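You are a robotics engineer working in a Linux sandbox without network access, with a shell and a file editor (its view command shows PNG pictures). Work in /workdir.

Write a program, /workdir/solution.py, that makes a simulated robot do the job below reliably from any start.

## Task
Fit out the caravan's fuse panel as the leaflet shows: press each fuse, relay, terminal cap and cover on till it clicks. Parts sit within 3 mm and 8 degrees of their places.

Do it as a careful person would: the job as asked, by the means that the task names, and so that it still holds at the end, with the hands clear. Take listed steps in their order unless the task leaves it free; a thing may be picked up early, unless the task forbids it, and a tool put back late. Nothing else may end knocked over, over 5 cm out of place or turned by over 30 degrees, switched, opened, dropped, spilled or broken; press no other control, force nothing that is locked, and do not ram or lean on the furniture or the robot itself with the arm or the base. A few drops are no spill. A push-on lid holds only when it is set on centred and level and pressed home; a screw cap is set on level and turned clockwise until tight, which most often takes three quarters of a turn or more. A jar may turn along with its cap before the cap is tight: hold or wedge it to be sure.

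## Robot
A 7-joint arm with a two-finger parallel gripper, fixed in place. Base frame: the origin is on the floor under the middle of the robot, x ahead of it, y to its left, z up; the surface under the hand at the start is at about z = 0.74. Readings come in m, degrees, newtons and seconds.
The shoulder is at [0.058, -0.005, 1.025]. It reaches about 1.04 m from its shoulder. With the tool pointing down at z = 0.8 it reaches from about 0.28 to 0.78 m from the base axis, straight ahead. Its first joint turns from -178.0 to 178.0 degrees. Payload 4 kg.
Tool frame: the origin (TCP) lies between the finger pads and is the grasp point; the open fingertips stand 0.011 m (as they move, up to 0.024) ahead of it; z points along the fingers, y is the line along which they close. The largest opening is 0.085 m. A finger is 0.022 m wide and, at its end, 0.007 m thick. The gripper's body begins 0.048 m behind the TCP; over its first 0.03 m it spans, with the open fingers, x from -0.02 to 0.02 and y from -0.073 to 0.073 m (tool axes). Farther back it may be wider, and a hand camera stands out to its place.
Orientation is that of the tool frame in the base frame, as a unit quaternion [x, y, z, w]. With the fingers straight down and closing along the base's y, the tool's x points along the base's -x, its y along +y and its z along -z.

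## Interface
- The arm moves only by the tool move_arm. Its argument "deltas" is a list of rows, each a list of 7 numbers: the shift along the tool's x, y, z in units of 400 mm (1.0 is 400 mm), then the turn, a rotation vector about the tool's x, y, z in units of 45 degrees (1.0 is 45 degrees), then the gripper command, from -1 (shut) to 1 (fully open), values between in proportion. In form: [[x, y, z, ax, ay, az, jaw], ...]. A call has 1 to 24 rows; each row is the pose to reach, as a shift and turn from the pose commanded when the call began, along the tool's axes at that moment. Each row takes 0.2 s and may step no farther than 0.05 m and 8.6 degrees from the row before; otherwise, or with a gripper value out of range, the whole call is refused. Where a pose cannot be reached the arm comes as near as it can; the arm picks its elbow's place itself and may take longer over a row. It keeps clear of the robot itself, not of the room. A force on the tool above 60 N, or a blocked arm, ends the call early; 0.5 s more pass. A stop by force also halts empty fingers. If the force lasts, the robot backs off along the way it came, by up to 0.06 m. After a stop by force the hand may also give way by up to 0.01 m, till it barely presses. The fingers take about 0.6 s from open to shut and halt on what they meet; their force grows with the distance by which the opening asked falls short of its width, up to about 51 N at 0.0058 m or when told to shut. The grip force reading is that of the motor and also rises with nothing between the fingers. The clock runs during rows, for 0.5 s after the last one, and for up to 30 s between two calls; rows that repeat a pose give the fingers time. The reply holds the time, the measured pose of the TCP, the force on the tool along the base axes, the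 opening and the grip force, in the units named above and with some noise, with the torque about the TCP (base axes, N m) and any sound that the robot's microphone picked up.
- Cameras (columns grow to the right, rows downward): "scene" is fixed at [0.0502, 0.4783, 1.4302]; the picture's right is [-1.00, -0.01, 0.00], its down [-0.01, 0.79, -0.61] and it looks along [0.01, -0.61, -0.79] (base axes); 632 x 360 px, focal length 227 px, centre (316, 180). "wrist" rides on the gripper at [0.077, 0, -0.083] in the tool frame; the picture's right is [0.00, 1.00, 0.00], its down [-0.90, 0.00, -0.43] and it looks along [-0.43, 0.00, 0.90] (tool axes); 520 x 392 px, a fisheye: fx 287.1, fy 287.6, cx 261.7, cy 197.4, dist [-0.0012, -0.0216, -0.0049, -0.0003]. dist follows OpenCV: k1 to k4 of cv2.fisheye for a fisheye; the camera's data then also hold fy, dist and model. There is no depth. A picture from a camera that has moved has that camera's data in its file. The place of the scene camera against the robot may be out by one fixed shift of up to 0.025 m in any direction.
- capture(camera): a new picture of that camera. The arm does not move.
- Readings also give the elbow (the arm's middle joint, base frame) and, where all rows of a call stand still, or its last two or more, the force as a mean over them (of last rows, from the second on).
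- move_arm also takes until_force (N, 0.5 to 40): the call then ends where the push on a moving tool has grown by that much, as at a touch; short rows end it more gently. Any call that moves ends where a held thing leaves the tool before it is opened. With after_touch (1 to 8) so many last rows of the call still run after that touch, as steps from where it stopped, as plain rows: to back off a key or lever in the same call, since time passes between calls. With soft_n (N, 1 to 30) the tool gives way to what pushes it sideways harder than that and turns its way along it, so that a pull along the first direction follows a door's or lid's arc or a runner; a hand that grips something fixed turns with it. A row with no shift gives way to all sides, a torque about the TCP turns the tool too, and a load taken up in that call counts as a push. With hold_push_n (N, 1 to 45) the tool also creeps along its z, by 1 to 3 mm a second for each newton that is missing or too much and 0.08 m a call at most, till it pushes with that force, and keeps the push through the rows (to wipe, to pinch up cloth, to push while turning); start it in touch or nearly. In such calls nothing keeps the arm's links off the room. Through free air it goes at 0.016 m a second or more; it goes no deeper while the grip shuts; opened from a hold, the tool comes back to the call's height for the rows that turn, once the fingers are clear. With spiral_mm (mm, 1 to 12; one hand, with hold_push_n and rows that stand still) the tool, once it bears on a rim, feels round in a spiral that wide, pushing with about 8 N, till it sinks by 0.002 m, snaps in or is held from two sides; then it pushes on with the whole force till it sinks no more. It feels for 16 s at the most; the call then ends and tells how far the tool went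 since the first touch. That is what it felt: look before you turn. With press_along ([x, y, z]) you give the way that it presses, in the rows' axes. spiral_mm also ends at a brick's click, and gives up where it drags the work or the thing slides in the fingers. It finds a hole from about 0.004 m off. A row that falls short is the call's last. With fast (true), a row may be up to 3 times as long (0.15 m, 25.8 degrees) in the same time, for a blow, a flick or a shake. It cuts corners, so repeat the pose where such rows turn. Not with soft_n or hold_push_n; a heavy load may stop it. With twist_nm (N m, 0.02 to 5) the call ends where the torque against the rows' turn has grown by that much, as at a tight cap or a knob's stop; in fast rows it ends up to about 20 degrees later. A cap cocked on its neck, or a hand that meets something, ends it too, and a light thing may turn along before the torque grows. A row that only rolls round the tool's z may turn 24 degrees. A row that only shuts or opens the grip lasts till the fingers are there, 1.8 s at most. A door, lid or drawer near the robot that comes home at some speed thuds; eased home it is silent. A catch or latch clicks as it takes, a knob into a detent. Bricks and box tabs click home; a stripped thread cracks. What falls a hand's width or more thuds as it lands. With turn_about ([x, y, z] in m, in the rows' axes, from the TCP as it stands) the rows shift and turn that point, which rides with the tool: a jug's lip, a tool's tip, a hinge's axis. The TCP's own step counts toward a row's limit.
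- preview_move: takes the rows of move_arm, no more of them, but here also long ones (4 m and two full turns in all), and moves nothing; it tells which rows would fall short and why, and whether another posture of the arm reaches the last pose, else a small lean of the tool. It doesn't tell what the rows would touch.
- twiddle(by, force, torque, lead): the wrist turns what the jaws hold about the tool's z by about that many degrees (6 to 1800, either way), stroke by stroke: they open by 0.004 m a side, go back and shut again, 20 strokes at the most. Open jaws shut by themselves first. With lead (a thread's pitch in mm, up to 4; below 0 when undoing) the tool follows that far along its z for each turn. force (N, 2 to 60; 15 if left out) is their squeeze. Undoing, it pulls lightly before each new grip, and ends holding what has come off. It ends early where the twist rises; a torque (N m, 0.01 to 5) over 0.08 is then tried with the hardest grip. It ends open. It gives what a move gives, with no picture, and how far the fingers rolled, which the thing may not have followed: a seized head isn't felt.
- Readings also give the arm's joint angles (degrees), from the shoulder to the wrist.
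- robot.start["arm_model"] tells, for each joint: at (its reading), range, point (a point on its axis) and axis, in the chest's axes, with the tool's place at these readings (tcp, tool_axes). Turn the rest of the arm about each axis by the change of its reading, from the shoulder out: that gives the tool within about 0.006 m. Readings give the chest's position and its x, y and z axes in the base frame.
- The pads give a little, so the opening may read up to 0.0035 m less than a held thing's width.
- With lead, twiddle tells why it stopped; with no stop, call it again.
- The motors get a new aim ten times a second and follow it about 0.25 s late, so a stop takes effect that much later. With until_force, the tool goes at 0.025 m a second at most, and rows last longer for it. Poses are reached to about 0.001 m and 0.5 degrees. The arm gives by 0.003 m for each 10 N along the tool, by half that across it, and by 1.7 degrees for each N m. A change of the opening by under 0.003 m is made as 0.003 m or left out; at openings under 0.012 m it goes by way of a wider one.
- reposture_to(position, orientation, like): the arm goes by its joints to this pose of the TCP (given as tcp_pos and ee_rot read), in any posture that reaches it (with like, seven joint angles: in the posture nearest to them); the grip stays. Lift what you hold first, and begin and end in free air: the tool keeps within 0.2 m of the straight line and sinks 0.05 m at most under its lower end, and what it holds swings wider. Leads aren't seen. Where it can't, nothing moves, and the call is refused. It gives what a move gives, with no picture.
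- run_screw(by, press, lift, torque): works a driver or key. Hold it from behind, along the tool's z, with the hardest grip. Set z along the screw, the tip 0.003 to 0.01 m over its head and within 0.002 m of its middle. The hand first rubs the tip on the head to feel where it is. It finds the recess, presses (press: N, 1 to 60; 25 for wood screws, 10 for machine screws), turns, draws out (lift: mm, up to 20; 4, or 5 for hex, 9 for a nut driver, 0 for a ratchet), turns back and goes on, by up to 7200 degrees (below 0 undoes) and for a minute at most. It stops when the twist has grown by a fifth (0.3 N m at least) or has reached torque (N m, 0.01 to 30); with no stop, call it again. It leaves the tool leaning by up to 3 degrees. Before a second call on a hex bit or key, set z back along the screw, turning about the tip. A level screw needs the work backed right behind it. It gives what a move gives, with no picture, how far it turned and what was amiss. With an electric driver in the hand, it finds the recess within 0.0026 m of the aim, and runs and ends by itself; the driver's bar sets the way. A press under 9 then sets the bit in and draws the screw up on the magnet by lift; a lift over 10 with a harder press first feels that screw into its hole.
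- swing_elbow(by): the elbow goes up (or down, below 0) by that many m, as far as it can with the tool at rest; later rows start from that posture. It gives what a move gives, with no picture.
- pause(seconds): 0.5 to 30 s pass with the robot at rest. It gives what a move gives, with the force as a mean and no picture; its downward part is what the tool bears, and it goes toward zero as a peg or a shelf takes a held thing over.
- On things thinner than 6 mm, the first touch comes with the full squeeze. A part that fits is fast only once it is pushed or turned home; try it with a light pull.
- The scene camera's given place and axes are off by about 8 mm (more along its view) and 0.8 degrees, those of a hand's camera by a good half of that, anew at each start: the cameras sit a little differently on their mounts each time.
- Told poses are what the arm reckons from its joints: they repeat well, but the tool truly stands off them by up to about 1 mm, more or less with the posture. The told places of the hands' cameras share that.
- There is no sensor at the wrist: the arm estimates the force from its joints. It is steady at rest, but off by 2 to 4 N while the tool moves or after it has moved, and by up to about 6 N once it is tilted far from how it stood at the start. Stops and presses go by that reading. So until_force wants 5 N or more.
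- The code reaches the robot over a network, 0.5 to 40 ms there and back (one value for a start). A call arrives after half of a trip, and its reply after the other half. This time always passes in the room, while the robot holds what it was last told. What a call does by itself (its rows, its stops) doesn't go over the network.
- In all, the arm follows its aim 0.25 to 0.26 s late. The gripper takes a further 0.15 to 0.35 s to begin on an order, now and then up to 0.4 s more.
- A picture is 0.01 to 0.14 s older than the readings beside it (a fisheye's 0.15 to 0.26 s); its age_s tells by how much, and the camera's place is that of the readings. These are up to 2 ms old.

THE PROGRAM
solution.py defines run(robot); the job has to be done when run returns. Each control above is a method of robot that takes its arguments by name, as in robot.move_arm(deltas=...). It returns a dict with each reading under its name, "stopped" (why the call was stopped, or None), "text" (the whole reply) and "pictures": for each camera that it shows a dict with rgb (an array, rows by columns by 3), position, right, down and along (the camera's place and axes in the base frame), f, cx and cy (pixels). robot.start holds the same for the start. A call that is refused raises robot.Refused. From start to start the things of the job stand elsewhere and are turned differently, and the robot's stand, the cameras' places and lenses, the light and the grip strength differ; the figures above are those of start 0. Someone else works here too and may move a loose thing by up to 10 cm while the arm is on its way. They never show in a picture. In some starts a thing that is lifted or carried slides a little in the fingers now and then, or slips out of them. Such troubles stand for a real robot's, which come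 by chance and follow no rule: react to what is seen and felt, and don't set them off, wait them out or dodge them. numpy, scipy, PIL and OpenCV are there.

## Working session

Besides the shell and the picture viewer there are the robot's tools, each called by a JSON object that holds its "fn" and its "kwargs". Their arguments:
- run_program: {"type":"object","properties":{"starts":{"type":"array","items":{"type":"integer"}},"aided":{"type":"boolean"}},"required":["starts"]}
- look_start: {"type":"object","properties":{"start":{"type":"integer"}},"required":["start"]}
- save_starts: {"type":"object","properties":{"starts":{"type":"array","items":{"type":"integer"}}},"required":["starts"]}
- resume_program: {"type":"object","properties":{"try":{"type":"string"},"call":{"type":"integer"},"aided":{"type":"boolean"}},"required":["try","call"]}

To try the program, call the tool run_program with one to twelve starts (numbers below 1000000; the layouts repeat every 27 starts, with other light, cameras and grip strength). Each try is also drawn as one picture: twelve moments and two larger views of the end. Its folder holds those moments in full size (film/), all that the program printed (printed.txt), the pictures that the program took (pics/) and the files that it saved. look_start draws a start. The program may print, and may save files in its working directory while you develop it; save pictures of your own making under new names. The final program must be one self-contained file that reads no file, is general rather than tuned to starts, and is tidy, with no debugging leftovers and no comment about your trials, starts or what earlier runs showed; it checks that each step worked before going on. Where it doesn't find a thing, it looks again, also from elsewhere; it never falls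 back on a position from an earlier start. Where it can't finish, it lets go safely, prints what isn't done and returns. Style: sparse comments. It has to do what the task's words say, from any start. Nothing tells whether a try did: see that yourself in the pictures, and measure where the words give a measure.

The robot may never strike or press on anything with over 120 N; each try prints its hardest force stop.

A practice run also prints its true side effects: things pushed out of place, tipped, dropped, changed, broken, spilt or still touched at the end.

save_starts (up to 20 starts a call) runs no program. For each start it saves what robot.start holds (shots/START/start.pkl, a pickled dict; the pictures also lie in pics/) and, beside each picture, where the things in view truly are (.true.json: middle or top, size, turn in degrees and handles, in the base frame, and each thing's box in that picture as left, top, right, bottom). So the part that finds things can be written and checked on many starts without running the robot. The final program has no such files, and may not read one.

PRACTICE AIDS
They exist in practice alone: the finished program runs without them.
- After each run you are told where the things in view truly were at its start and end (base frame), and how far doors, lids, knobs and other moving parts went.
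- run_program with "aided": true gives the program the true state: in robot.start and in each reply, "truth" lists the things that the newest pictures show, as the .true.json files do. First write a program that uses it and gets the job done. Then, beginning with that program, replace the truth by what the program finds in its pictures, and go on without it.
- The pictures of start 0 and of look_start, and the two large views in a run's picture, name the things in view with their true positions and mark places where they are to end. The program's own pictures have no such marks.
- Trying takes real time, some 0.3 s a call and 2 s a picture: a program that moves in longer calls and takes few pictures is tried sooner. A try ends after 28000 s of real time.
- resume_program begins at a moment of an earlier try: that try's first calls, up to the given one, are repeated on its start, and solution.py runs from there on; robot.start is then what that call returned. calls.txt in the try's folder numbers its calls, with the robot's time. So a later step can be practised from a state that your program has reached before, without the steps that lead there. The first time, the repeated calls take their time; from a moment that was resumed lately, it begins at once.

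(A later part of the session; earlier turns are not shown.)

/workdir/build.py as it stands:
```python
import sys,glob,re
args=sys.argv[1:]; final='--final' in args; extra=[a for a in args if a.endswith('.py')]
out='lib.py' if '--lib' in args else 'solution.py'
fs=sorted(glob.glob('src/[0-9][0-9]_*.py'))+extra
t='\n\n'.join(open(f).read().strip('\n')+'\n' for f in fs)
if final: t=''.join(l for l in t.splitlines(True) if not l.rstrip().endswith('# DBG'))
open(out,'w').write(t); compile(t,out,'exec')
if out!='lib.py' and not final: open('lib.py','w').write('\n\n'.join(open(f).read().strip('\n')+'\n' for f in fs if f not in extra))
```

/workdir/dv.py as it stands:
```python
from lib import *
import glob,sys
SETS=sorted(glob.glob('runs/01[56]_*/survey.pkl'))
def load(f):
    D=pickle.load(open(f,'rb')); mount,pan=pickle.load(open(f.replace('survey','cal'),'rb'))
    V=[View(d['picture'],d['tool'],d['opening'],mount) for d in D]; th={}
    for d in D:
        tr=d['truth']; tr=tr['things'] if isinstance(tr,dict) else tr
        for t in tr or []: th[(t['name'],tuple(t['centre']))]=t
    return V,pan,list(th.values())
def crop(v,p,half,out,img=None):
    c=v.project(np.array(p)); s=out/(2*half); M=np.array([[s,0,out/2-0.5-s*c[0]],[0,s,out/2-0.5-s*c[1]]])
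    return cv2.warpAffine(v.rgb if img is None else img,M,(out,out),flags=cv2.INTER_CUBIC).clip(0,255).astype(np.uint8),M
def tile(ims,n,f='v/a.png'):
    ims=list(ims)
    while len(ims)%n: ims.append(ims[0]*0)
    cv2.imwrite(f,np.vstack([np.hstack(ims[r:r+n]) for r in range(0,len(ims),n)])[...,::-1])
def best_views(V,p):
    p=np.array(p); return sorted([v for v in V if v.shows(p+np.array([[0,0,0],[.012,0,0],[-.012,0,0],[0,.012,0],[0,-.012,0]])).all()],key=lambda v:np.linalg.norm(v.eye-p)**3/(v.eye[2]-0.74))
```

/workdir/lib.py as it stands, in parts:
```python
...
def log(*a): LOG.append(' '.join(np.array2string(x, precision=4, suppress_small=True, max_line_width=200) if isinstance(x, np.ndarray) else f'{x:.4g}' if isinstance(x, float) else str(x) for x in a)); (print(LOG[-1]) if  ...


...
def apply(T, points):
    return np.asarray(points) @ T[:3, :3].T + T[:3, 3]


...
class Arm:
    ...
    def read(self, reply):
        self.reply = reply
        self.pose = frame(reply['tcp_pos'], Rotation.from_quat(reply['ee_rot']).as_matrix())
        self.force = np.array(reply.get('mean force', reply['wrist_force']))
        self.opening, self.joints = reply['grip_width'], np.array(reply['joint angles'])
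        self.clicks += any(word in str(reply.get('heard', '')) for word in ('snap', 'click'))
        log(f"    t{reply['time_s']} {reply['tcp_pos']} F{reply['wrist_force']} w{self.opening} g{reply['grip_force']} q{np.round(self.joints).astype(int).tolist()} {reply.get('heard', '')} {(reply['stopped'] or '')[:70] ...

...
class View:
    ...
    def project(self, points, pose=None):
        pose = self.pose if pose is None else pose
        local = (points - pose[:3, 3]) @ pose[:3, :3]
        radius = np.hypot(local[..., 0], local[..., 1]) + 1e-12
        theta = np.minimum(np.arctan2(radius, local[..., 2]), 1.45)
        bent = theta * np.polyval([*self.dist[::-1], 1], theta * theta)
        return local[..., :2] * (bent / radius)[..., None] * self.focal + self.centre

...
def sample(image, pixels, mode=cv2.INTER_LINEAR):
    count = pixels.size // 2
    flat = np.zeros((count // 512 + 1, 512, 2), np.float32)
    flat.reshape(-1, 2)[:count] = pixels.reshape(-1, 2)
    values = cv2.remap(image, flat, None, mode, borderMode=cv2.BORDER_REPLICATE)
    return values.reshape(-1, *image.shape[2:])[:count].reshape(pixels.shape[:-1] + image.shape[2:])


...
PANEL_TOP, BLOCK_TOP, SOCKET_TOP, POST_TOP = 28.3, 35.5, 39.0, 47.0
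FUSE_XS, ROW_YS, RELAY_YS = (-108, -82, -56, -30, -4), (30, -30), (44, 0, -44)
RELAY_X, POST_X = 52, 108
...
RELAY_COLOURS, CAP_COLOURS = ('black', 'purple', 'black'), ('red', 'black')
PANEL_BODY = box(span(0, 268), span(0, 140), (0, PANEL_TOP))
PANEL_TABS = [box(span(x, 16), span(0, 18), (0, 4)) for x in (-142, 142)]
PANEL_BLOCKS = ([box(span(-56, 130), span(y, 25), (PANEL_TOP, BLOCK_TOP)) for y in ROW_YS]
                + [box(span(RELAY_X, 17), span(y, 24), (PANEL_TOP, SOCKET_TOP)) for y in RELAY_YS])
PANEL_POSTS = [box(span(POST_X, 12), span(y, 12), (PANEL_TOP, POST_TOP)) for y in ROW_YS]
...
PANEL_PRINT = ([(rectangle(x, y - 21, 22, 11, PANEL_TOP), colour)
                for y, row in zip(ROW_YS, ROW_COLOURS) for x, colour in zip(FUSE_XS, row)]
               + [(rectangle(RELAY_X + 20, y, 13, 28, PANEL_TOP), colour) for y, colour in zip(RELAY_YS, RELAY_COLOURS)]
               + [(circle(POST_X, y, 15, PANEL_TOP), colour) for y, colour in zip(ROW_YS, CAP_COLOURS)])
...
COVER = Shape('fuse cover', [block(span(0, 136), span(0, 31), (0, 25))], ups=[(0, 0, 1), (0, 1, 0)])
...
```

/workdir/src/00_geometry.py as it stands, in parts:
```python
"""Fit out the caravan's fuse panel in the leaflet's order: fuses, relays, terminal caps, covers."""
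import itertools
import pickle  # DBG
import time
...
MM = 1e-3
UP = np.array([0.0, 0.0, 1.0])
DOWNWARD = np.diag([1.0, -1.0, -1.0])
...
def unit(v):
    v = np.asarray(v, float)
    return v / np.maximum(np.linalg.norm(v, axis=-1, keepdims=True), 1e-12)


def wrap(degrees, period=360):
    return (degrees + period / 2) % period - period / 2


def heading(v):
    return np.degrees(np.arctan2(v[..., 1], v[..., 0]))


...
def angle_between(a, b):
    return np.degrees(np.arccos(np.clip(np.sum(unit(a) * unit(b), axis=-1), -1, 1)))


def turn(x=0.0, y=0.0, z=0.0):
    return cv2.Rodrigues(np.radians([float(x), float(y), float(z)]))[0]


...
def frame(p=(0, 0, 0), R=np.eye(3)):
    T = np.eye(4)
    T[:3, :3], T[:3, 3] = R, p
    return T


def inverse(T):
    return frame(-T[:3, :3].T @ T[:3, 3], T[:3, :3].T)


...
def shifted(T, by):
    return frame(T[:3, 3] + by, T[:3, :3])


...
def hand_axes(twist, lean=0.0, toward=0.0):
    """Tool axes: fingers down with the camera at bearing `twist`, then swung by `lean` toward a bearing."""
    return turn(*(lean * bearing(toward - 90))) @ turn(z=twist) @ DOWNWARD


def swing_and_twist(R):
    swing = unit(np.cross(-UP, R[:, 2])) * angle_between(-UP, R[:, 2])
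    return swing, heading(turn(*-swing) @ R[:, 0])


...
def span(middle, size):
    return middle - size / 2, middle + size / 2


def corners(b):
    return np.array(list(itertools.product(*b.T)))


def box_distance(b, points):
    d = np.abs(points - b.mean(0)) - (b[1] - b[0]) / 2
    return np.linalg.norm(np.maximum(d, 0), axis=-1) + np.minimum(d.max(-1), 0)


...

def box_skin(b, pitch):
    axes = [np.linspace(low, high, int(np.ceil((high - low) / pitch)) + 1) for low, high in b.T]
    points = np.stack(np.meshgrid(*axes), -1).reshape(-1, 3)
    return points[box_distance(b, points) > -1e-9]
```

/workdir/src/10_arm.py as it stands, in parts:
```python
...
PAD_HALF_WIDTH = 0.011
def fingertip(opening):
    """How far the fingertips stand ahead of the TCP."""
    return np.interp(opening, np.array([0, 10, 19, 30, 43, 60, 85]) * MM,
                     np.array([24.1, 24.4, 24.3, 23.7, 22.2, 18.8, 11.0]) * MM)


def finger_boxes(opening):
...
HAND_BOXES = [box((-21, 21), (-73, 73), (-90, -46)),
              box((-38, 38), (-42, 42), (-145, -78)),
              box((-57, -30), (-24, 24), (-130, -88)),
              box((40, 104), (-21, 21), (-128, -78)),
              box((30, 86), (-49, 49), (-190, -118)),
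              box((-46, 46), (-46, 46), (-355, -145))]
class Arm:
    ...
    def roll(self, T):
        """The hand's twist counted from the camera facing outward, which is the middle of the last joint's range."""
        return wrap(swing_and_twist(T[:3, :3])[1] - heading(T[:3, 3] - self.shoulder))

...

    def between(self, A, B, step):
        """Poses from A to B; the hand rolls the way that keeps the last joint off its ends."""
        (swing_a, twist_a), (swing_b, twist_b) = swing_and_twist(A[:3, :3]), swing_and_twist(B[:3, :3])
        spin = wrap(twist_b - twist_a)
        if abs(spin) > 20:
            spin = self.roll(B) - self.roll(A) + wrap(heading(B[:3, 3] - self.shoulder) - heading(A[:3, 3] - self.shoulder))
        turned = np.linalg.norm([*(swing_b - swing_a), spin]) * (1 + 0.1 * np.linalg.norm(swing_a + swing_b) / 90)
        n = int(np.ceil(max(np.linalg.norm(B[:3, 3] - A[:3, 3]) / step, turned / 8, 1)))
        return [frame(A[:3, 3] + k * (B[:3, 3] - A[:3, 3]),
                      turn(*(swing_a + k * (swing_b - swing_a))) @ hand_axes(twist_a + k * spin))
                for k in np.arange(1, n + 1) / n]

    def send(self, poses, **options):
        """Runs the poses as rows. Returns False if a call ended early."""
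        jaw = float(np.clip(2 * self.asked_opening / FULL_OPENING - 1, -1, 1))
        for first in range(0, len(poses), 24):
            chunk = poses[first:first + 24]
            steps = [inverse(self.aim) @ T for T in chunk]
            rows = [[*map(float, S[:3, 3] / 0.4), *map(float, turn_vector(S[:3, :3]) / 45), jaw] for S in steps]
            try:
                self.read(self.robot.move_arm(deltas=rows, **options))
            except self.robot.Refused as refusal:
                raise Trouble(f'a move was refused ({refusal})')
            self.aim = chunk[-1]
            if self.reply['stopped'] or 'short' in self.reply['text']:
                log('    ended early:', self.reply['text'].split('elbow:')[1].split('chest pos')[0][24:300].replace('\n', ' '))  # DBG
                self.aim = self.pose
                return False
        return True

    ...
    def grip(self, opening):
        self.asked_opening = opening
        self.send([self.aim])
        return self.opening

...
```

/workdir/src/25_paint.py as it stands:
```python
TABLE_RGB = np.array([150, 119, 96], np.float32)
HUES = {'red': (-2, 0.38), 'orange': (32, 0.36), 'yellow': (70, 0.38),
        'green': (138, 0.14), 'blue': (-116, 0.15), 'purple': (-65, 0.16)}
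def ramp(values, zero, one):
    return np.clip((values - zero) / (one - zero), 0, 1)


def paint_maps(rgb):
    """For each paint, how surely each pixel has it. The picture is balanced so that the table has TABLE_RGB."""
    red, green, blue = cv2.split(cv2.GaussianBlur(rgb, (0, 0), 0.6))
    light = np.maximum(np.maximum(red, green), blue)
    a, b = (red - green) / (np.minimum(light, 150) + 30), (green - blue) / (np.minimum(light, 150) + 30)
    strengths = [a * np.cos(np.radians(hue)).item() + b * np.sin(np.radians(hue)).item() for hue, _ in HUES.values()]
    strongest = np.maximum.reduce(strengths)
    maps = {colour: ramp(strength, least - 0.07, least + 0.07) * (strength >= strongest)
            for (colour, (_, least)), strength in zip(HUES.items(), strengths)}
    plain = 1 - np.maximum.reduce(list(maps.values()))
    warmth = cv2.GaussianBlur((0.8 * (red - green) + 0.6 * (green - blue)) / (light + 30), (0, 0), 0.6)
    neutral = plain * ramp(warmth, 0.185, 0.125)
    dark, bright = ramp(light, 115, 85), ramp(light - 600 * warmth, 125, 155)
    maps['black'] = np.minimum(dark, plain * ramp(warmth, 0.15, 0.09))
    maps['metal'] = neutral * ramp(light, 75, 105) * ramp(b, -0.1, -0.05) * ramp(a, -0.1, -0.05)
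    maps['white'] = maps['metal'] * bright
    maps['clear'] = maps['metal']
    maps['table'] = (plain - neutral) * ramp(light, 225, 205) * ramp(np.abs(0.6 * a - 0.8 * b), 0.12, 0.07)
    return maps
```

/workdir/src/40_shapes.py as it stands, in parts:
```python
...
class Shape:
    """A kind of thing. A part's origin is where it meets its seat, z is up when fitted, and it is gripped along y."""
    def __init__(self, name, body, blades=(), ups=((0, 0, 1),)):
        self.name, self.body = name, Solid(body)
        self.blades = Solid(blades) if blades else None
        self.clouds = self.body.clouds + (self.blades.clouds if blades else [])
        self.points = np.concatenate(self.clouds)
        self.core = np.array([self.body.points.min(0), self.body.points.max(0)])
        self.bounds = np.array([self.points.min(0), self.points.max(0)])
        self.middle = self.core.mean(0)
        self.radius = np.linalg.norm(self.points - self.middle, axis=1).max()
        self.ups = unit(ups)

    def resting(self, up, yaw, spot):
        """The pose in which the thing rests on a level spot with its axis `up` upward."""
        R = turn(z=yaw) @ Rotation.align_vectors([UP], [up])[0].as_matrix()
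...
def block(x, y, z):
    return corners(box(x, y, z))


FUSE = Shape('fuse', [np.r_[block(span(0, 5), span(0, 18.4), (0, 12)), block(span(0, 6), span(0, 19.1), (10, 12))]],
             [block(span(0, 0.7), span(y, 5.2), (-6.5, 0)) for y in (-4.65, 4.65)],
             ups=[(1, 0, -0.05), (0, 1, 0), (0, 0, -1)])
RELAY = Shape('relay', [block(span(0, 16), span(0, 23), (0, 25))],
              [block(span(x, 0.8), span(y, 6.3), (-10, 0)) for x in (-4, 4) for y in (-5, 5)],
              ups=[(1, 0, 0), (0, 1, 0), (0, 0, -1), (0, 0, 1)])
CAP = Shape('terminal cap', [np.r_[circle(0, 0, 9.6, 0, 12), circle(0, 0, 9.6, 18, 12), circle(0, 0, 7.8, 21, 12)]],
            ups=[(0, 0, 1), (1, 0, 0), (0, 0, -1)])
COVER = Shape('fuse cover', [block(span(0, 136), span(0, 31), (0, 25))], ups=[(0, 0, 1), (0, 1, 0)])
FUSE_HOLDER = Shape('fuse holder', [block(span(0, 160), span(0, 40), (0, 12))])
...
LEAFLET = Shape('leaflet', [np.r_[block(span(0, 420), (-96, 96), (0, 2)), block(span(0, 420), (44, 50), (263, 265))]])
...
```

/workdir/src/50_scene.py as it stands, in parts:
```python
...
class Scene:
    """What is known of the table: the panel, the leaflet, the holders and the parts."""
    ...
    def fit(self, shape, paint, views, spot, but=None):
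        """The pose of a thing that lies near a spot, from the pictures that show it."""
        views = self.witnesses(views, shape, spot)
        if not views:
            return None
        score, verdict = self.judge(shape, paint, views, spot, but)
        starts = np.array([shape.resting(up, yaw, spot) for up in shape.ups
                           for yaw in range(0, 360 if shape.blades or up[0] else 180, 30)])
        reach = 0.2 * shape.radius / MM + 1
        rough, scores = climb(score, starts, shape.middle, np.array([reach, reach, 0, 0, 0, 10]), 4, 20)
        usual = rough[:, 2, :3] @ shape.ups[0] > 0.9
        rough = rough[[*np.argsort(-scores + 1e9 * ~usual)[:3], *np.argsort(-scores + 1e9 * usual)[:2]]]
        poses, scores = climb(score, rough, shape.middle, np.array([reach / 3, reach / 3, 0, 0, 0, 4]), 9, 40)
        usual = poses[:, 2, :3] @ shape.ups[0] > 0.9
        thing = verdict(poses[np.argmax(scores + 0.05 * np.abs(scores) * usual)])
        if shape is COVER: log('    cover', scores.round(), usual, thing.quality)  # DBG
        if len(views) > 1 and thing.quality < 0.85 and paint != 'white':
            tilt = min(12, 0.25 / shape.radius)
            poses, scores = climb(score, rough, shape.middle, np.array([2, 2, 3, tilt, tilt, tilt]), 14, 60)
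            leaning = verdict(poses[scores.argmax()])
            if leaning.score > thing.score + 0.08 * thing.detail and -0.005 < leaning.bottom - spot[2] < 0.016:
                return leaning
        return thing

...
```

```bash
cd /workdir && python3 - <<'E'
import re
s=open('src/25_paint.py').read()
s=s.replace("'red': (-2, 0.38)","'red': (-2, 0.32)")
s=s.replace("dark, bright = ramp(light, 115, 85), ramp(light - 600 * warmth, 125, 155)","dark, bright = ramp(light + 300 * warmth, 135, 110), ramp(light - 600 * warmth, 125, 155)")
s=s.replace("maps['metal'] = neutral * ramp(light, 75, 105) * ramp(b","maps['metal'] = neutral * (1 - dark) * ramp(light, 75, 105) * ramp(b")
open('src/25_paint.py','w').write(s)
s=open('src/50_scene.py').read()
s=s.replace("        if shape is COVER: log('    cover', scores.round(), usual, thing.quality)  # DBG\n","")
open('src/50_scene.py','w').write(s)
E
python3 build.py --lib && time python3 t3.py 2>&1 | cut -c1-150
cat > e10.py <<'E'
from dv import *
for f in SETS:
    V,pan,th=load(f); sc=Scene(pan,V); out=[]
    for poly,c in PANEL_PRINT:
        p=apply(pan,poly.mean(0)+0.8*(poly-poly.mean(0)))
        sc_={k:np.mean([sample(v.paints[k],v.project(p)).mean() for v in V[3:5]]) for k in list(HUES)+['black']}
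        out.append(max(sc_,key=sc_.get)==c)
    print(f,all(out),[i for i,o in enumerate(out) if not o])
E
python3 e10.py
```

```text
    rejected white [ 0.6911 -0.2549  0.74  ]
    rejected white [ 0.6309 -0.2832  0.74  ]
runs/015_start5/survey.pkl 21 0.4 5.1
  off white leaflet [ 2.7 -1.4 -0.5] 0.5 [0. 0. 1.] tilt 0 q 1.0 0
  off clear fuse cover [ 2.1 -1.8  0.5] -0.8 [0. 0. 1.] tilt 0 q 0.66 4958
    rejected white [0.6331 0.3517 0.74  ]
    rejected white [0.6606 0.0399 0.74  ]
    rejected black [ 0.6341 -0.0722  0.74  ]
runs/015_start7/survey.pkl 21 0.4 5.5
  off white leaflet [ 2.3  0.7 -0.5] 0.6 [0. 0. 1.] tilt 0 q 1.0 0
  off clear fuse cover [1.  2.2 0.5] 0.0 [0. 0. 1.] tilt 0 q 0.76 10240
  off clear fuse cover [-0.1  2.   0.5] -0.6 [0. 0. 1.] tilt 0 q 0.75 7926
  off red terminal cap [ 1.9  0.8 -0.5] 0 [0. 0. 1.] tilt 0 q 0.97 620
  off orange fuse [2.5 1.2 0.5] -4.5 [ 1.    0.   -0.05] tilt 87 q 0.9 244
  off green fuse [-0.4  2.2  0.5] 0.3 [ 1.    0.   -0.05] tilt 87 q 0.88 408
  off blue fuse [2.  0.6 0.5] 1.6 [ 1.    0.   -0.05] tilt 87 q 0.86 285
  off purple relay [1.6 2.  0. ] -1.0 [1. 0. 0.] tilt 90 q 0.92 2176
  off black relay [ 2.7 -1.   0. ] 2.5 [1. 0. 0.] tilt 90 q 0.71 794
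    rejected white [ 0.6588 -0.0498  0.74  ]
    rejected white [0.6663 0.0271 0.74  ]
    rejected white [0.6546 0.3967 0.74  ]
runs/016_start27/survey.pkl 21 0.4 5.3
  off white leaflet [ 2.2  0.5 -0.5] -0.0 [0. 0. 1.] tilt 0 q 1.0 0
  off clear fuse cover [1.3 0.9 3.5] -0.1 [0. 1. 0.] tilt 0 q 0.72 7031
    rejected white [ 0.7042 -0.246   0.74  ]
runs/016_start28/survey.pkl 21 0.3 5.0
  off white leaflet [ 2.4 -1.3 -0.5] -0.2 [0. 0. 1.] tilt 0 q 1.0 0
  off clear fuse cover [2.  0.5 0.5] 0.2 [0. 0. 1.] tilt 0 q 0.74 8636
  off clear fuse cover [2.5 0.2 0.5] -0.2 [0. 0. 1.] tilt 0 q 0.7 7168
  off orange fuse [-1.5  2.5  3.8] -0.9 [0.99 0.05 0.16] tilt 87 q 0.84 839
  off yellow fuse [4.9 5.8 0.5] -179.1 [ 1.    0.   -0.05] tilt 87 q 0.85 216
  off black relay [0.5 2.4 0. ] -1.8 [1. 0. 0.] tilt 90 q 0.75 977
    rejected white [ 0.7223 -0.1877  0.74  ]
runs/016_start29/survey.pkl 21 0.3 5.2
  EXTRA white leaflet [ 0.732 -0.54   0.872] 1.0 0
  EXTRA white fuse holder [ 0.679 -0.134  0.746] 0.89 10882
  off clear fuse cover [ 3.2 -0.8  0.5] 1.4 [0. 0. 1.] tilt 0 q 0.7 5462
    rejected white [0.6002 0.3051 0.74  ]
    rejected white [0.5974 0.3222 0.74  ]
    rejected white [0.6092 0.2733 0.74  ]
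    rejected white [0.6057 0.2274 0.74  ]
runs/016_start30/survey.pkl 21 0.4 5.4
  EXTRA white relay holder [ 0.61  -0.229  0.744] 0.8 7870
  off clear fuse cover [1.7 1.2 0.5] -0.6 [0. 0. 1.] tilt 0 q 0.68 6068
    rejected white [0.5897 0.4577 0.74  ]
    rejected white [0.6469 0.2653 0.74  ]
    rejected white [0.6174 0.1769 0.74  ]
    rejected white [0.6256 0.2159 0.74  ]
    rejected white [0.5458 0.4421 0.74  ]
    rejected white [0.5495 0.4419 0.74  ]
    rejected white [0.6245 0.2198 0.74  ]
runs/016_start31/survey.pkl 21 0.4 5.7
  EXTRA white leaflet [ 0.849 -0.101  0.872] 1.0 0
  off clear fuse cover [ 0.1 -1.1  3.5] 0.1 [0. 1. 0.] tilt 0 q 0.81 6824
  off black relay [ 1.  -1.9  0. ] 0.8 [1. 0. 0.] tilt 90 q 0.82 1020
    rejected white [0.6187 0.2946 0.74  ]
    rejected white [0.6178 0.2757 0.74  ]
runs/016_start33/survey.pkl 21 0.4 5.2
  off green fuse [ 0.4  1.4 -0.5] -177.0 [ 1.    0.   -0.05] tilt 97 q 0.89 512
    rejected white [ 0.5629 -0.0777  0.74  ]
    rejected white [ 0.582  -0.0532  0.74  ]
    rejected white [ 0.5851 -0.0511  0.74  ]
    rejected white [ 0.6067 -0.0309  0.74  ]
    rejected white [ 0.5703 -0.0702  0.74  ]
    rejected white [ 0.6202 -0.0252  0.74  ]
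    rejected white [ 0.5475 -0.0908  0.74  ]
runs/016_start35/survey.pkl 21 0.3 5.4
  off white leaflet [ 0.9 -2.1 -0.5] 0.4 [0. 0. 1.] tilt 0 q 1.0 0
  off clear fuse cover [1.9 1.3 3.5] 0.1 [0. 1. 0.] tilt 0 q 0.79 6758
  off clear fuse cover [ 2.6 -0.6  0.5] -0.5 [0. 0. 1.] tilt 0 q 0.66 6093
    rejected white [0.5845 0.4548 0.74  ]
    rejected white [0.5894 0.5321 0.74  ]
runs/016_start36/survey.pkl 21 0.4 5.2
  off white leaflet [ 2.   1.3 -0.5] 0.1 [0. 0. 1.] tilt 0 q 1.0 0
  off white fuse holder [ 1.9 -0.8  0. ] 0.1 [0. 0. 1.] tilt 0 q 0.88 12551
  off clear fuse cover [2.5 1.4 0.5] 0.3 [0. 0. 1.] tilt 0 q 0.71 8907
  off red fuse [ 1.3 -1.5  0.5] -1.0 [ 1.    0.   -0.05] tilt 87 q 0.83 652
  off orange fuse [ 1.7 -1.   0.5] 0.8 [ 1.    0.   -0.05] tilt 87 q 0.73 287
  off purple relay [ 2.5 -0.6  0. ] 1.2 [1. 0. 0.] tilt 90 q 0.92 1480
  off black relay [3.2 0.1 0. ] -1.8 [1. 0. 0.] tilt 90 q 0.75 790
    rejected white [0.385  0.2325 0.74  ]
    rejected white [0.3913 0.2884 0.74  ]
    rejected white [0.3844 0.2614 0.74  ]
    rejected white [0.4032 0.3196 0.74  ]
    rejected white [0.3712 0.2263 0.74  ]
    rejected white [0.6366 0.3341 0.74  ]
    rejected white [0.3891 0.2281 0.74  ]
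    rejected white [0.3936 0.2734 0.74  ]
    rejected white [0.3728 0.2537 0.74  ]
runs/016_start37/survey.pkl 21 0.4 6.2
  EXTRA white leaflet [ 0.84  -0.101  0.872] 1.0 0
  EXTRA white fuse holder [0.524 0.285 0.746] 0.86 9071
  EXTRA white relay holder [ 0.609 -0.28   0.744] 0.79 8193
  off clear fuse cover [-0.7 -0.3  3.5] 0.0 [0. 1. 0.] tilt 0 q 0.84 9388
  off black relay [-1.8 -2.5  0. ] 0.7 [1. 0. 0.] tilt 90 q 0.81 812
    rejected white [0.4028 0.1627 0.74  ]
    rejected white [0.4014 0.1454 0.74  ]
    rejected white [0.4061 0.0676 0.74  ]
    rejected white [0.4053 0.1064 0.74  ]
    rejected white [0.6135 0.1933 0.74  ]
    rejected white [0.579  0.2075 0.74  ]
    rejected white [0.388  0.0965 0.74  ]
    rejected white [0.4026 0.1834 0.74  ]
    rejected white [0.3995 0.0676 0.74  ]
    rejected white [0.6378 0.1623 0.74  ]
    rejected white [0.3934 0.1879 0.74  ]
runs/016_start38/survey.pkl 21 0.4 5.8
  off clear fuse cover [-0.1  2.   0.5] 0.4 [0. 0. 1.] tilt 0 q 0.8 9471
  off red fuse [-0.4  0.4 -1.5] 37.2 [ 1.    0.   -0.05] tilt 79 q 0.75 330
  off green fuse [-0.1  2.   0.5] 0.7 [ 1.    0.   -0.05] tilt 87 q 0.92 414
    rejected white [0.4524 0.5398 0.74  ]
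    rejected white [0.4513 0.5024 0.74  ]
    rejected white [0.4371 0.4784 0.74  ]
    rejected white [0.4342 0.4952 0.74  ]
    rejected white [0.6632 0.3034 0.74  ]
    rejected white [0.4241 0.4941 0.74  ]
runs/016_start39/survey.pkl 21 0.4 5.5
  off white leaflet [ 2.1 -0.4 -0.5] 0.3 [0. 0. 1.] tilt 0 q 1.0 0
  off purple relay [ 0.5 -1.4  2.6] -157.8 [ 0.95 -0.21 -0.24] tilt 103 q 0.91 1276
  off black relay [ 2.1 -2.1  0. ] 2.1 [1. 0. 0.] tilt 90 q 0.81 2726
    rejected white [0.3832 0.411  0.74  ]
    rejected white [0.3948 0.344  0.74  ]
    rejected white [0.3812 0.4054 0.74  ]
    rejected white [0.381  0.3724 0.74  ]
    rejected white [0.3937 0.3375 0.74  ]
runs/016_start40/survey.pkl 21 0.4 5.4
  EXTRA white leaflet [0.796 0.045 0.872] 1.0 0
  EXTRA white fuse holder [0.525 0.335 0.746] 0.91 9220
  EXTRA white relay holder [ 0.611 -0.23   0.744] 0.75 8248
  off clear fuse cover [0.5 2.2 0.5] -0.7 [0. 0. 1.] tilt 0 q 0.76 8803
  off clear fuse cover [ 4.5 -0.7  0.5] -0.2 [0. 0. 1.] tilt 0 q 0.75 4039
  off orange fuse [ 2.3 -1.2  0.5] 2.7 [ 1.    0.   -0.05] tilt 87 q 0.89 252
  off purple relay [ 1.5 -2.   0. ] 1.0 [1. 0. 0.] tilt 90 q 0.87 1107
  off black relay [ 0.4 -2.1  0. ] 0.4 [1. 0. 0.] tilt 90 q 0.74 1568
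runs/015_start5/survey.pkl True []
runs/015_start7/survey.pkl True []
runs/016_start27/survey.pkl True []
runs/016_start28/survey.pkl True []
runs/016_start29/survey.pkl True []
runs/016_start30/survey.pkl True []
runs/016_start31/survey.pkl True []
runs/016_start33/survey.pkl True []
runs/016_start35/survey.pkl True []
runs/016_start36/survey.pkl True []
runs/016_start37/survey.pkl True []
runs/016_start38/survey.pkl True []
runs/016_start39/survey.pkl True []
runs/016_start40/survey.pkl True []
real	1m23.765s
user	1m23.691s
sys	0m1.107s
```

```bash
cd /workdir && python3 - <<'E'
s=open('src/40_shapes.py').read()
s=s.replace('''        self.ups = unit(ups)
''','''        self.ups = unit(ups)
        self.pitch = 12 * MM if self.radius > 0.2 else min(self.radius / 7, 4 * MM)
        self.skin = np.concatenate([hull_skin(cloud, self.pitch) for cloud in self.clouds])
''')
s=s.replace('''COVER = Shape('fuse cover', [block(span(0, 136), span(0, 31), (0, 25))], ups=[(0, 0, 1), (0, 1, 0)])''','''COVER = Shape('fuse cover', [block(span(0, 136), span(0, 31), (0, 25))], ups=[(0, 0, 1), (1, 0, 0), (0, 1, 0)])''')
open('src/40_shapes.py','w').write(s)
s=open('src/00_geometry.py').read()
s=s[:s.index('def box_skin')]+'''def lattice(b, pitch):
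    axes = [np.linspace(low, high, int(np.ceil((high - low) / pitch)) + 1) for low, high in b.T]
    return np.stack(np.meshgrid(*axes), -1).reshape(-1, 3)


def box_skin(b, pitch):
    points = lattice(b, pitch)
    return points[box_distance(b, points) > -1e-9]


def hull_skin(cloud, pitch):
    points, planes = lattice(extent(cloud), pitch), ConvexHull(cloud).equations
    depth = -(points @ planes[:, :3].T + planes[:, 3]).max(1)
    return points[(depth > -0.25 * pitch) & (depth < 0.7 * pitch)]
'''
s=s.replace('''def corners(b):''','''def extent(points):
    return np.array([points.min(0), points.max(0)])


def corners(b):''')
s=s.replace("import itertools\n","import heapq\nimport itertools\n")
open('src/00_geometry.py','w').write(s)
s=open('src/40_shapes.py').read()
s=s.replace('''        self.core = np.array([self.body.points.min(0), self.body.points.max(0)])
        self.bounds = np.array([self.points.min(0), self.points.max(0)])
''','''        self.core, self.bounds = extent(self.body.points), extent(self.points)
''')
open('src/40_shapes.py','w').write(s)

s=open('src/10_arm.py').read()
a=s.index('    def between('); b=s.index('    def send(')
s=s[:a]+'''    def between(self, A, B, step, via=()):
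        """Poses from A to B; the hand rolls the way that keeps the last joint off its ends."""
        (swing_a, twist_a), (swing_b, twist_b) = swing_and_twist(A[:3, :3]), swing_and_twist(B[:3, :3])
        spin = wrap(twist_b - twist_a)
        if abs(spin) > 20:
            spin = self.roll(B) - self.roll(A) + wrap(heading(B[:3, 3] - self.shoulder) - heading(A[:3, 3] - self.shoulder))
        turned = np.linalg.norm([*(swing_b - swing_a), spin]) * (1 + 0.1 * np.linalg.norm(swing_a + swing_b) / 90)
        line = np.array([A[:3, 3], *via, B[:3, 3]])
        covered = np.r_[0, np.cumsum(np.linalg.norm(np.diff(line, axis=0), axis=1) + 1e-9)]
        n = int(np.ceil(max(covered[-1] / step, turned / 8, 1)))
        return [frame([np.interp(k * covered[-1], covered, values) for values in line.T],
                      turn(*(swing_a + k * (swing_b - swing_a))) @ hand_axes(twist_a + k * spin))
                for k in np.arange(1, n + 1) / n]

'''+s[b:]
open('src/10_arm.py','w').write(s)
E
cat > src/60_planning.py <<'E'
PANEL_SKIN = np.concatenate([box_skin(b, 4 * MM) for b in [PANEL_BODY] + PANEL_TABS + PANEL_BLOCKS + PANEL_POSTS])
LEANS = (0, 12, -12, 24, -24, 36, 48, 57, 65)


class Seat:
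    """Where a part belongs. `mouth` is how high above it the part first meets the socket."""

    def __init__(self, shape, paint, x, y, z, mouth, name):
        self.shape, self.paint, self.mouth, self.name = shape, paint, mouth * MM, name
        self.place = np.array([x, y, z]) * MM


ROWS = list(zip(ROW_YS, ('back', 'front')))
SEATS = ([Seat(FUSE, paint, x, y, BLOCK_TOP, 6.5, f'{paint} fuse {k + 1} of the {row} row')
          for (y, row), paints in zip(ROWS, ROW_COLOURS) for k, (x, paint) in enumerate(zip(FUSE_XS, paints))]
         + [Seat(RELAY, paint, RELAY_X, y, SOCKET_TOP, 10, f'{paint} relay {k + 1}')
            for k, (y, paint) in enumerate(zip(RELAY_YS, RELAY_COLOURS))]
         + [Seat(CAP, paint, POST_X, y, PANEL_TOP, POST_TOP - PANEL_TOP, f'{paint} terminal cap')
            for y, paint in zip(ROW_YS, CAP_COLOURS)]
         + [Seat(COVER, 'clear', FUSE_XS[2], y, PANEL_TOP, BLOCK_TOP - PANEL_TOP, f'cover of the {row} row') for y, row in ROWS])

# How far above a part's origin the fingers must stay for it to go in. A fuse is too low to be seated in the grip.
FINGER_ROOM = {FUSE: -2.8 * MM, RELAY: 2.5 * MM, CAP: 7 * MM, COVER: 9 * MM}


def spins(shape):
    """The turns about its own z that leave a part as it is."""
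    return [frame(R=turn(z=angle)) for angle in range(0, 360, 15 if shape is CAP else 180)]


def boxes_clearance(boxes, points):
    middles, halves = boxes.mean(1), (boxes[:, 1] - boxes[:, 0]) / 2
    d = np.abs(points[:, None] - middles) - halves
    return (np.linalg.norm(np.maximum(d, 0), axis=-1) + np.minimum(d.max(-1), 0)).min(1)


class Hand:
    """The room that the hand takes, with the fingers anywhere between two openings, and with its load."""

    def __init__(self, opening, closing_to=None, load=None):
        fingers = finger_boxes(opening)
        if closing_to is not None:
            fingers = [extent(np.r_[a, b]) for a, b in zip(fingers, finger_boxes(closing_to))]
        self.boxes = np.array(fingers + HAND_BOXES + ([] if load is None else [extent(load)]))
        self.corners = np.concatenate([corners(b) for b in self.boxes])
        self.tips = self.corners[self.corners[:, 2] > -0.02]
        self.trunk = self.corners[self.corners[:, 2] <= -0.02]
        self.reach = extent(self.corners) + [[-0.025], [0.025]]

    def lowest(self, T):
        return apply(T, self.corners)[:, 2].min()


class Room:
    """What the hand must keep clear of, as points on the things' surfaces."""

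    def __init__(self, scene, but=None, floor=0.0):
        self.table = scene.table
        things = [thing for thing in scene.things if thing is not but]
        clouds = [apply(scene.panel, PANEL_SKIN)] + [apply(thing.pose, thing.shape.skin) for thing in things]
        margins = np.repeat([0] + [0.012 * (thing.shape is LEAFLET) for thing in things], [len(cloud) for cloud in clouds])
        points = np.concatenate(clouds)
        above = points[:, 2] > max(floor, self.table) + 1.5 * MM
        self.points, self.margins = points[above], margins[above]

    def clearance(self, hand, T):
        local = apply(inverse(T), self.points)
        near = np.all((local > hand.reach[0]) & (local < hand.reach[1]), axis=1)
        over_table = apply(T, hand.trunk)[:, 2].min() - self.table
        return (boxes_clearance(hand.boxes, local[near]) - self.margins[near]).min(initial=min(over_table + 0.005, 0.025))

    def free_around(self, points):
        return KDTree(points).query(self.points, distance_upper_bound=0.05)[0].min()


class Grasp:
    """A way to take a part: the tool's pose, and the part's pose in the tool once the fingers have squared it."""

    def __init__(self, part, pose, axis, tool, opening, feel):
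        self.shape, self.axis, self.tool, self.opening, self.feel = part.shape, axis, tool, opening, feel
        self.width = np.ptp(part.shape.bounds[:, axis])
        self.pose = pose
        self.close_at(tool)

    def close_at(self, tool):
        held = inverse(tool) @ self.pose
        middle = self.shape.bounds.mean(0)
        across = held[:3, self.axis] * np.sign(held[1, self.axis])
        R = Rotation.align_vectors([[0, 1, 0]], [across])[0].as_matrix() @ held[:3, :3]
        self.held = frame(apply(held, middle) * [1, 0, 1] - R @ middle, R)

    @property
    def load(self):
        return apply(self.held, self.shape.points)


def hand_turns(part, exact):
    """Tool axes that close across a part: with the part's pose, the axis that is gripped, and a cost."""
    for spin, axis in itertools.product(spins(part.shape)[:6 if part.shape is CAP else 1], range(3)):
        pose = part.pose @ spin
        if np.ptp(part.shape.bounds[:, axis]) > 0.06 or (exact and axis == 2):
            continue
        for across in (pose[:3, axis], -pose[:3, axis]):
            slope = np.degrees(np.arcsin(np.clip(across[2], -1, 1)))
            for rise, lean in itertools.product({round(slope)} if exact else {round(slope), 0, 10, -10, 20, -20}, LEANS):
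                if abs(rise) <= 35 and abs(rise - slope) <= 21:
                    R = turn(z=heading(across) + 90) @ turn(x=-rise) @ turn(y=-lean) @ DOWNWARD
                    yield R, pose, axis, abs(rise - slope) / 8 + abs(rise) / 20 + abs(lean) / 30 + 2.5 * (axis == 2)


def grasp_options(part, for_seat):
    """Grasps that would hold the part, each as its cost and what makes it, whatever stands around."""
    shape, options = part.shape, []
    along, heights = (a.ravel() * MM for a in np.meshgrid(np.arange(-18, 19, 1 if for_seat else 3), (0, 3, 6, 9, 12)))
    for R, pose, axis, cost in hand_turns(part, for_seat):
        if for_seat and angle_between(R[:, 2], -pose[:3, 2]) > 29:
            continue
        low, high = shape.bounds[:, axis]
        tip = fingertip(high - low)
        ends = np.array([[x, y, tip] for x in (-PAD_HALF_WIDTH, PAD_HALF_WIDTH)
                         for y in (-(high - low) / 2 - 0.009, (high - low) / 2 + 0.009)]) @ R.T
        places = apply(pose, shape.bounds.mean(0)) - tip * R[:, 2] + along[:, None] * unit(np.cross(UP, R[:, 1]))
        places[:, 2] = part.bottom + heights - ends[:, 2].min()
        places += R[:, 1] * ((apply(pose, shape.bounds.mean(0)) - places) @ R[:, 1])[:, None] * [1, 1, 0]
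        hold, offside = 1.0, 0.0
        for end in (low, high):
            face = (apply(pose, shape.skin[np.abs(shape.skin[:, axis] - end) < 0.6 * shape.pitch]) - places[:, None]) @ R
            inside = (np.abs(face[..., 0]) < PAD_HALF_WIDTH) & (face[..., 2] < tip) & (face[..., 2] > tip - 0.036)
            hold = np.minimum(hold, inside.sum(1) / min(face.shape[1], 280 * MM ** 2 / shape.pitch ** 2))
            offside += np.abs(face[..., 0].mean(1)) / 2
        good = hold > (0.3 if for_seat else 0.45)
        if for_seat:
            good &= ((places[:, None] + ends - pose[:3, 3]) @ pose[:3, 2]).min(1) >= FINGER_ROOM[shape]
        costs = cost + 6 * (1 - hold) + offside / (8 * MM) + np.abs(heights - 3 * MM) / (30 * MM)
        options += [(costs[i], pose, axis, frame(places[i], R), heights[i] == 0) for i in np.nonzero(good)[0]]
    return sorted(options, key=lambda option: option[0])


class Planner:
    def __init__(self, arm, scene):
        self.arm, self.scene = arm, scene
        self.failed = []

    def grasps(self, part, for_seat, useful):
        """The useful grasps that the arm can make on a part where it lies, the best first."""
        room, hands = Room(self.scene, part, part.bottom), {}
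        queue = [(cost + extra, (k, margin), False) for options in [grasp_options(part, for_seat)]
                 for k, (cost, *_) in enumerate(options) for margin, extra in ((5 * MM, 0), (2.5 * MM, 1.2))]
        options = grasp_options(part, for_seat)
        heapq.heapify(queue)
        while queue:
            cost, (k, margin), checked = heapq.heappop(queue)
            _, pose, axis, tool, feel = options[k]
            width = np.ptp(part.shape.bounds[:, axis])
            if checked:
                yield Grasp(part, pose, axis, tool, width + 2 * margin, feel)
                continue
            ease = min(self.arm.ease(tool), self.arm.ease(shifted(tool, 0.05 * UP)))
            if ease < 0:
                continue
            if (axis, margin) not in hands:
                hands[axis, margin] = Hand(width + 2 * margin, width)
            clearance = room.clearance(hands[axis, margin], tool)
            if clearance < 0.8 * MM:
                continue
            grasp = Grasp(part, pose, axis, tool, width + 2 * margin, feel)
            if boxes_clearance(hands[axis, margin].boxes[[3, 7, 8, 10, 11]], grasp.load).min() > 3 * MM and useful(grasp):
                repeats = sum(np.linalg.norm(T[:3, 3] - tool[:3, 3]) < 0.012 and np.trace(T[:3, :3].T @ tool[:3, :3]) > 2.9
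                              for T in self.failed)
                cost += 0.7 * max(6 - clearance / MM, 0) + max(15 - ease, 0) / 10 + 2 * repeats
                heapq.heappush(queue, (cost + abs(self.arm.roll(tool) + 60) / 200, (k, margin), True))

    def seated_tool(self, grasp, seat):
        """The tool's pose with the held part on its seat, or None if the hand has no room there."""
        room, hand, best = Room(self.scene), Hand(grasp.width + 8 * MM), []
        for spin in spins(seat.shape):
            tool = self.scene.panel @ frame(seat.place) @ spin @ inverse(grasp.held)
            ease = self.arm.ease(tool)
            clearance = room.clearance(hand, shifted(tool, 6 * MM * UP)) if ease > 0 else 0
            if clearance > 1.5 * MM:
                twist = swing_and_twist(tool[:3, :3])[1] - heading(self.scene.panel[:3, 0])
                best.append((max(3 - clearance / MM, 0) + max(10 - ease, 0) / 10 + abs(wrap(twist)) / 180, len(best), tool))
        return min(best)[2] if best else None

    def for_seat(self, part, seat):
        """A grasp with which the part goes straight to its seat, or None."""
        upright = max(np.max(part.shape.ups @ (part.pose @ spin)[2, :3]) for spin in spins(part.shape)) > 0.995
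        if not upright or abs(part.bottom - self.scene.table) > 1.5 * MM:
            return None

        def useful(grasp):
            steep = angle_between(grasp.tool[:3, 2], -UP) < 40
            sideways = 70 < abs(self.arm.roll(grasp.tool)) < 130
            near = 0.28 < np.linalg.norm((grasp.tool[:3, 3] - self.arm.shoulder)[:2]) < 0.58
            return (steep or sideways and near and grasp.feel) and grasp.cost < 99

        return next((grasp for grasp in itertools.islice(self.grasps(part, True, useful), 6)
                     if self.seated_tool(grasp, seat) is not None), None)
E
echo
```

```text
(no output)
```

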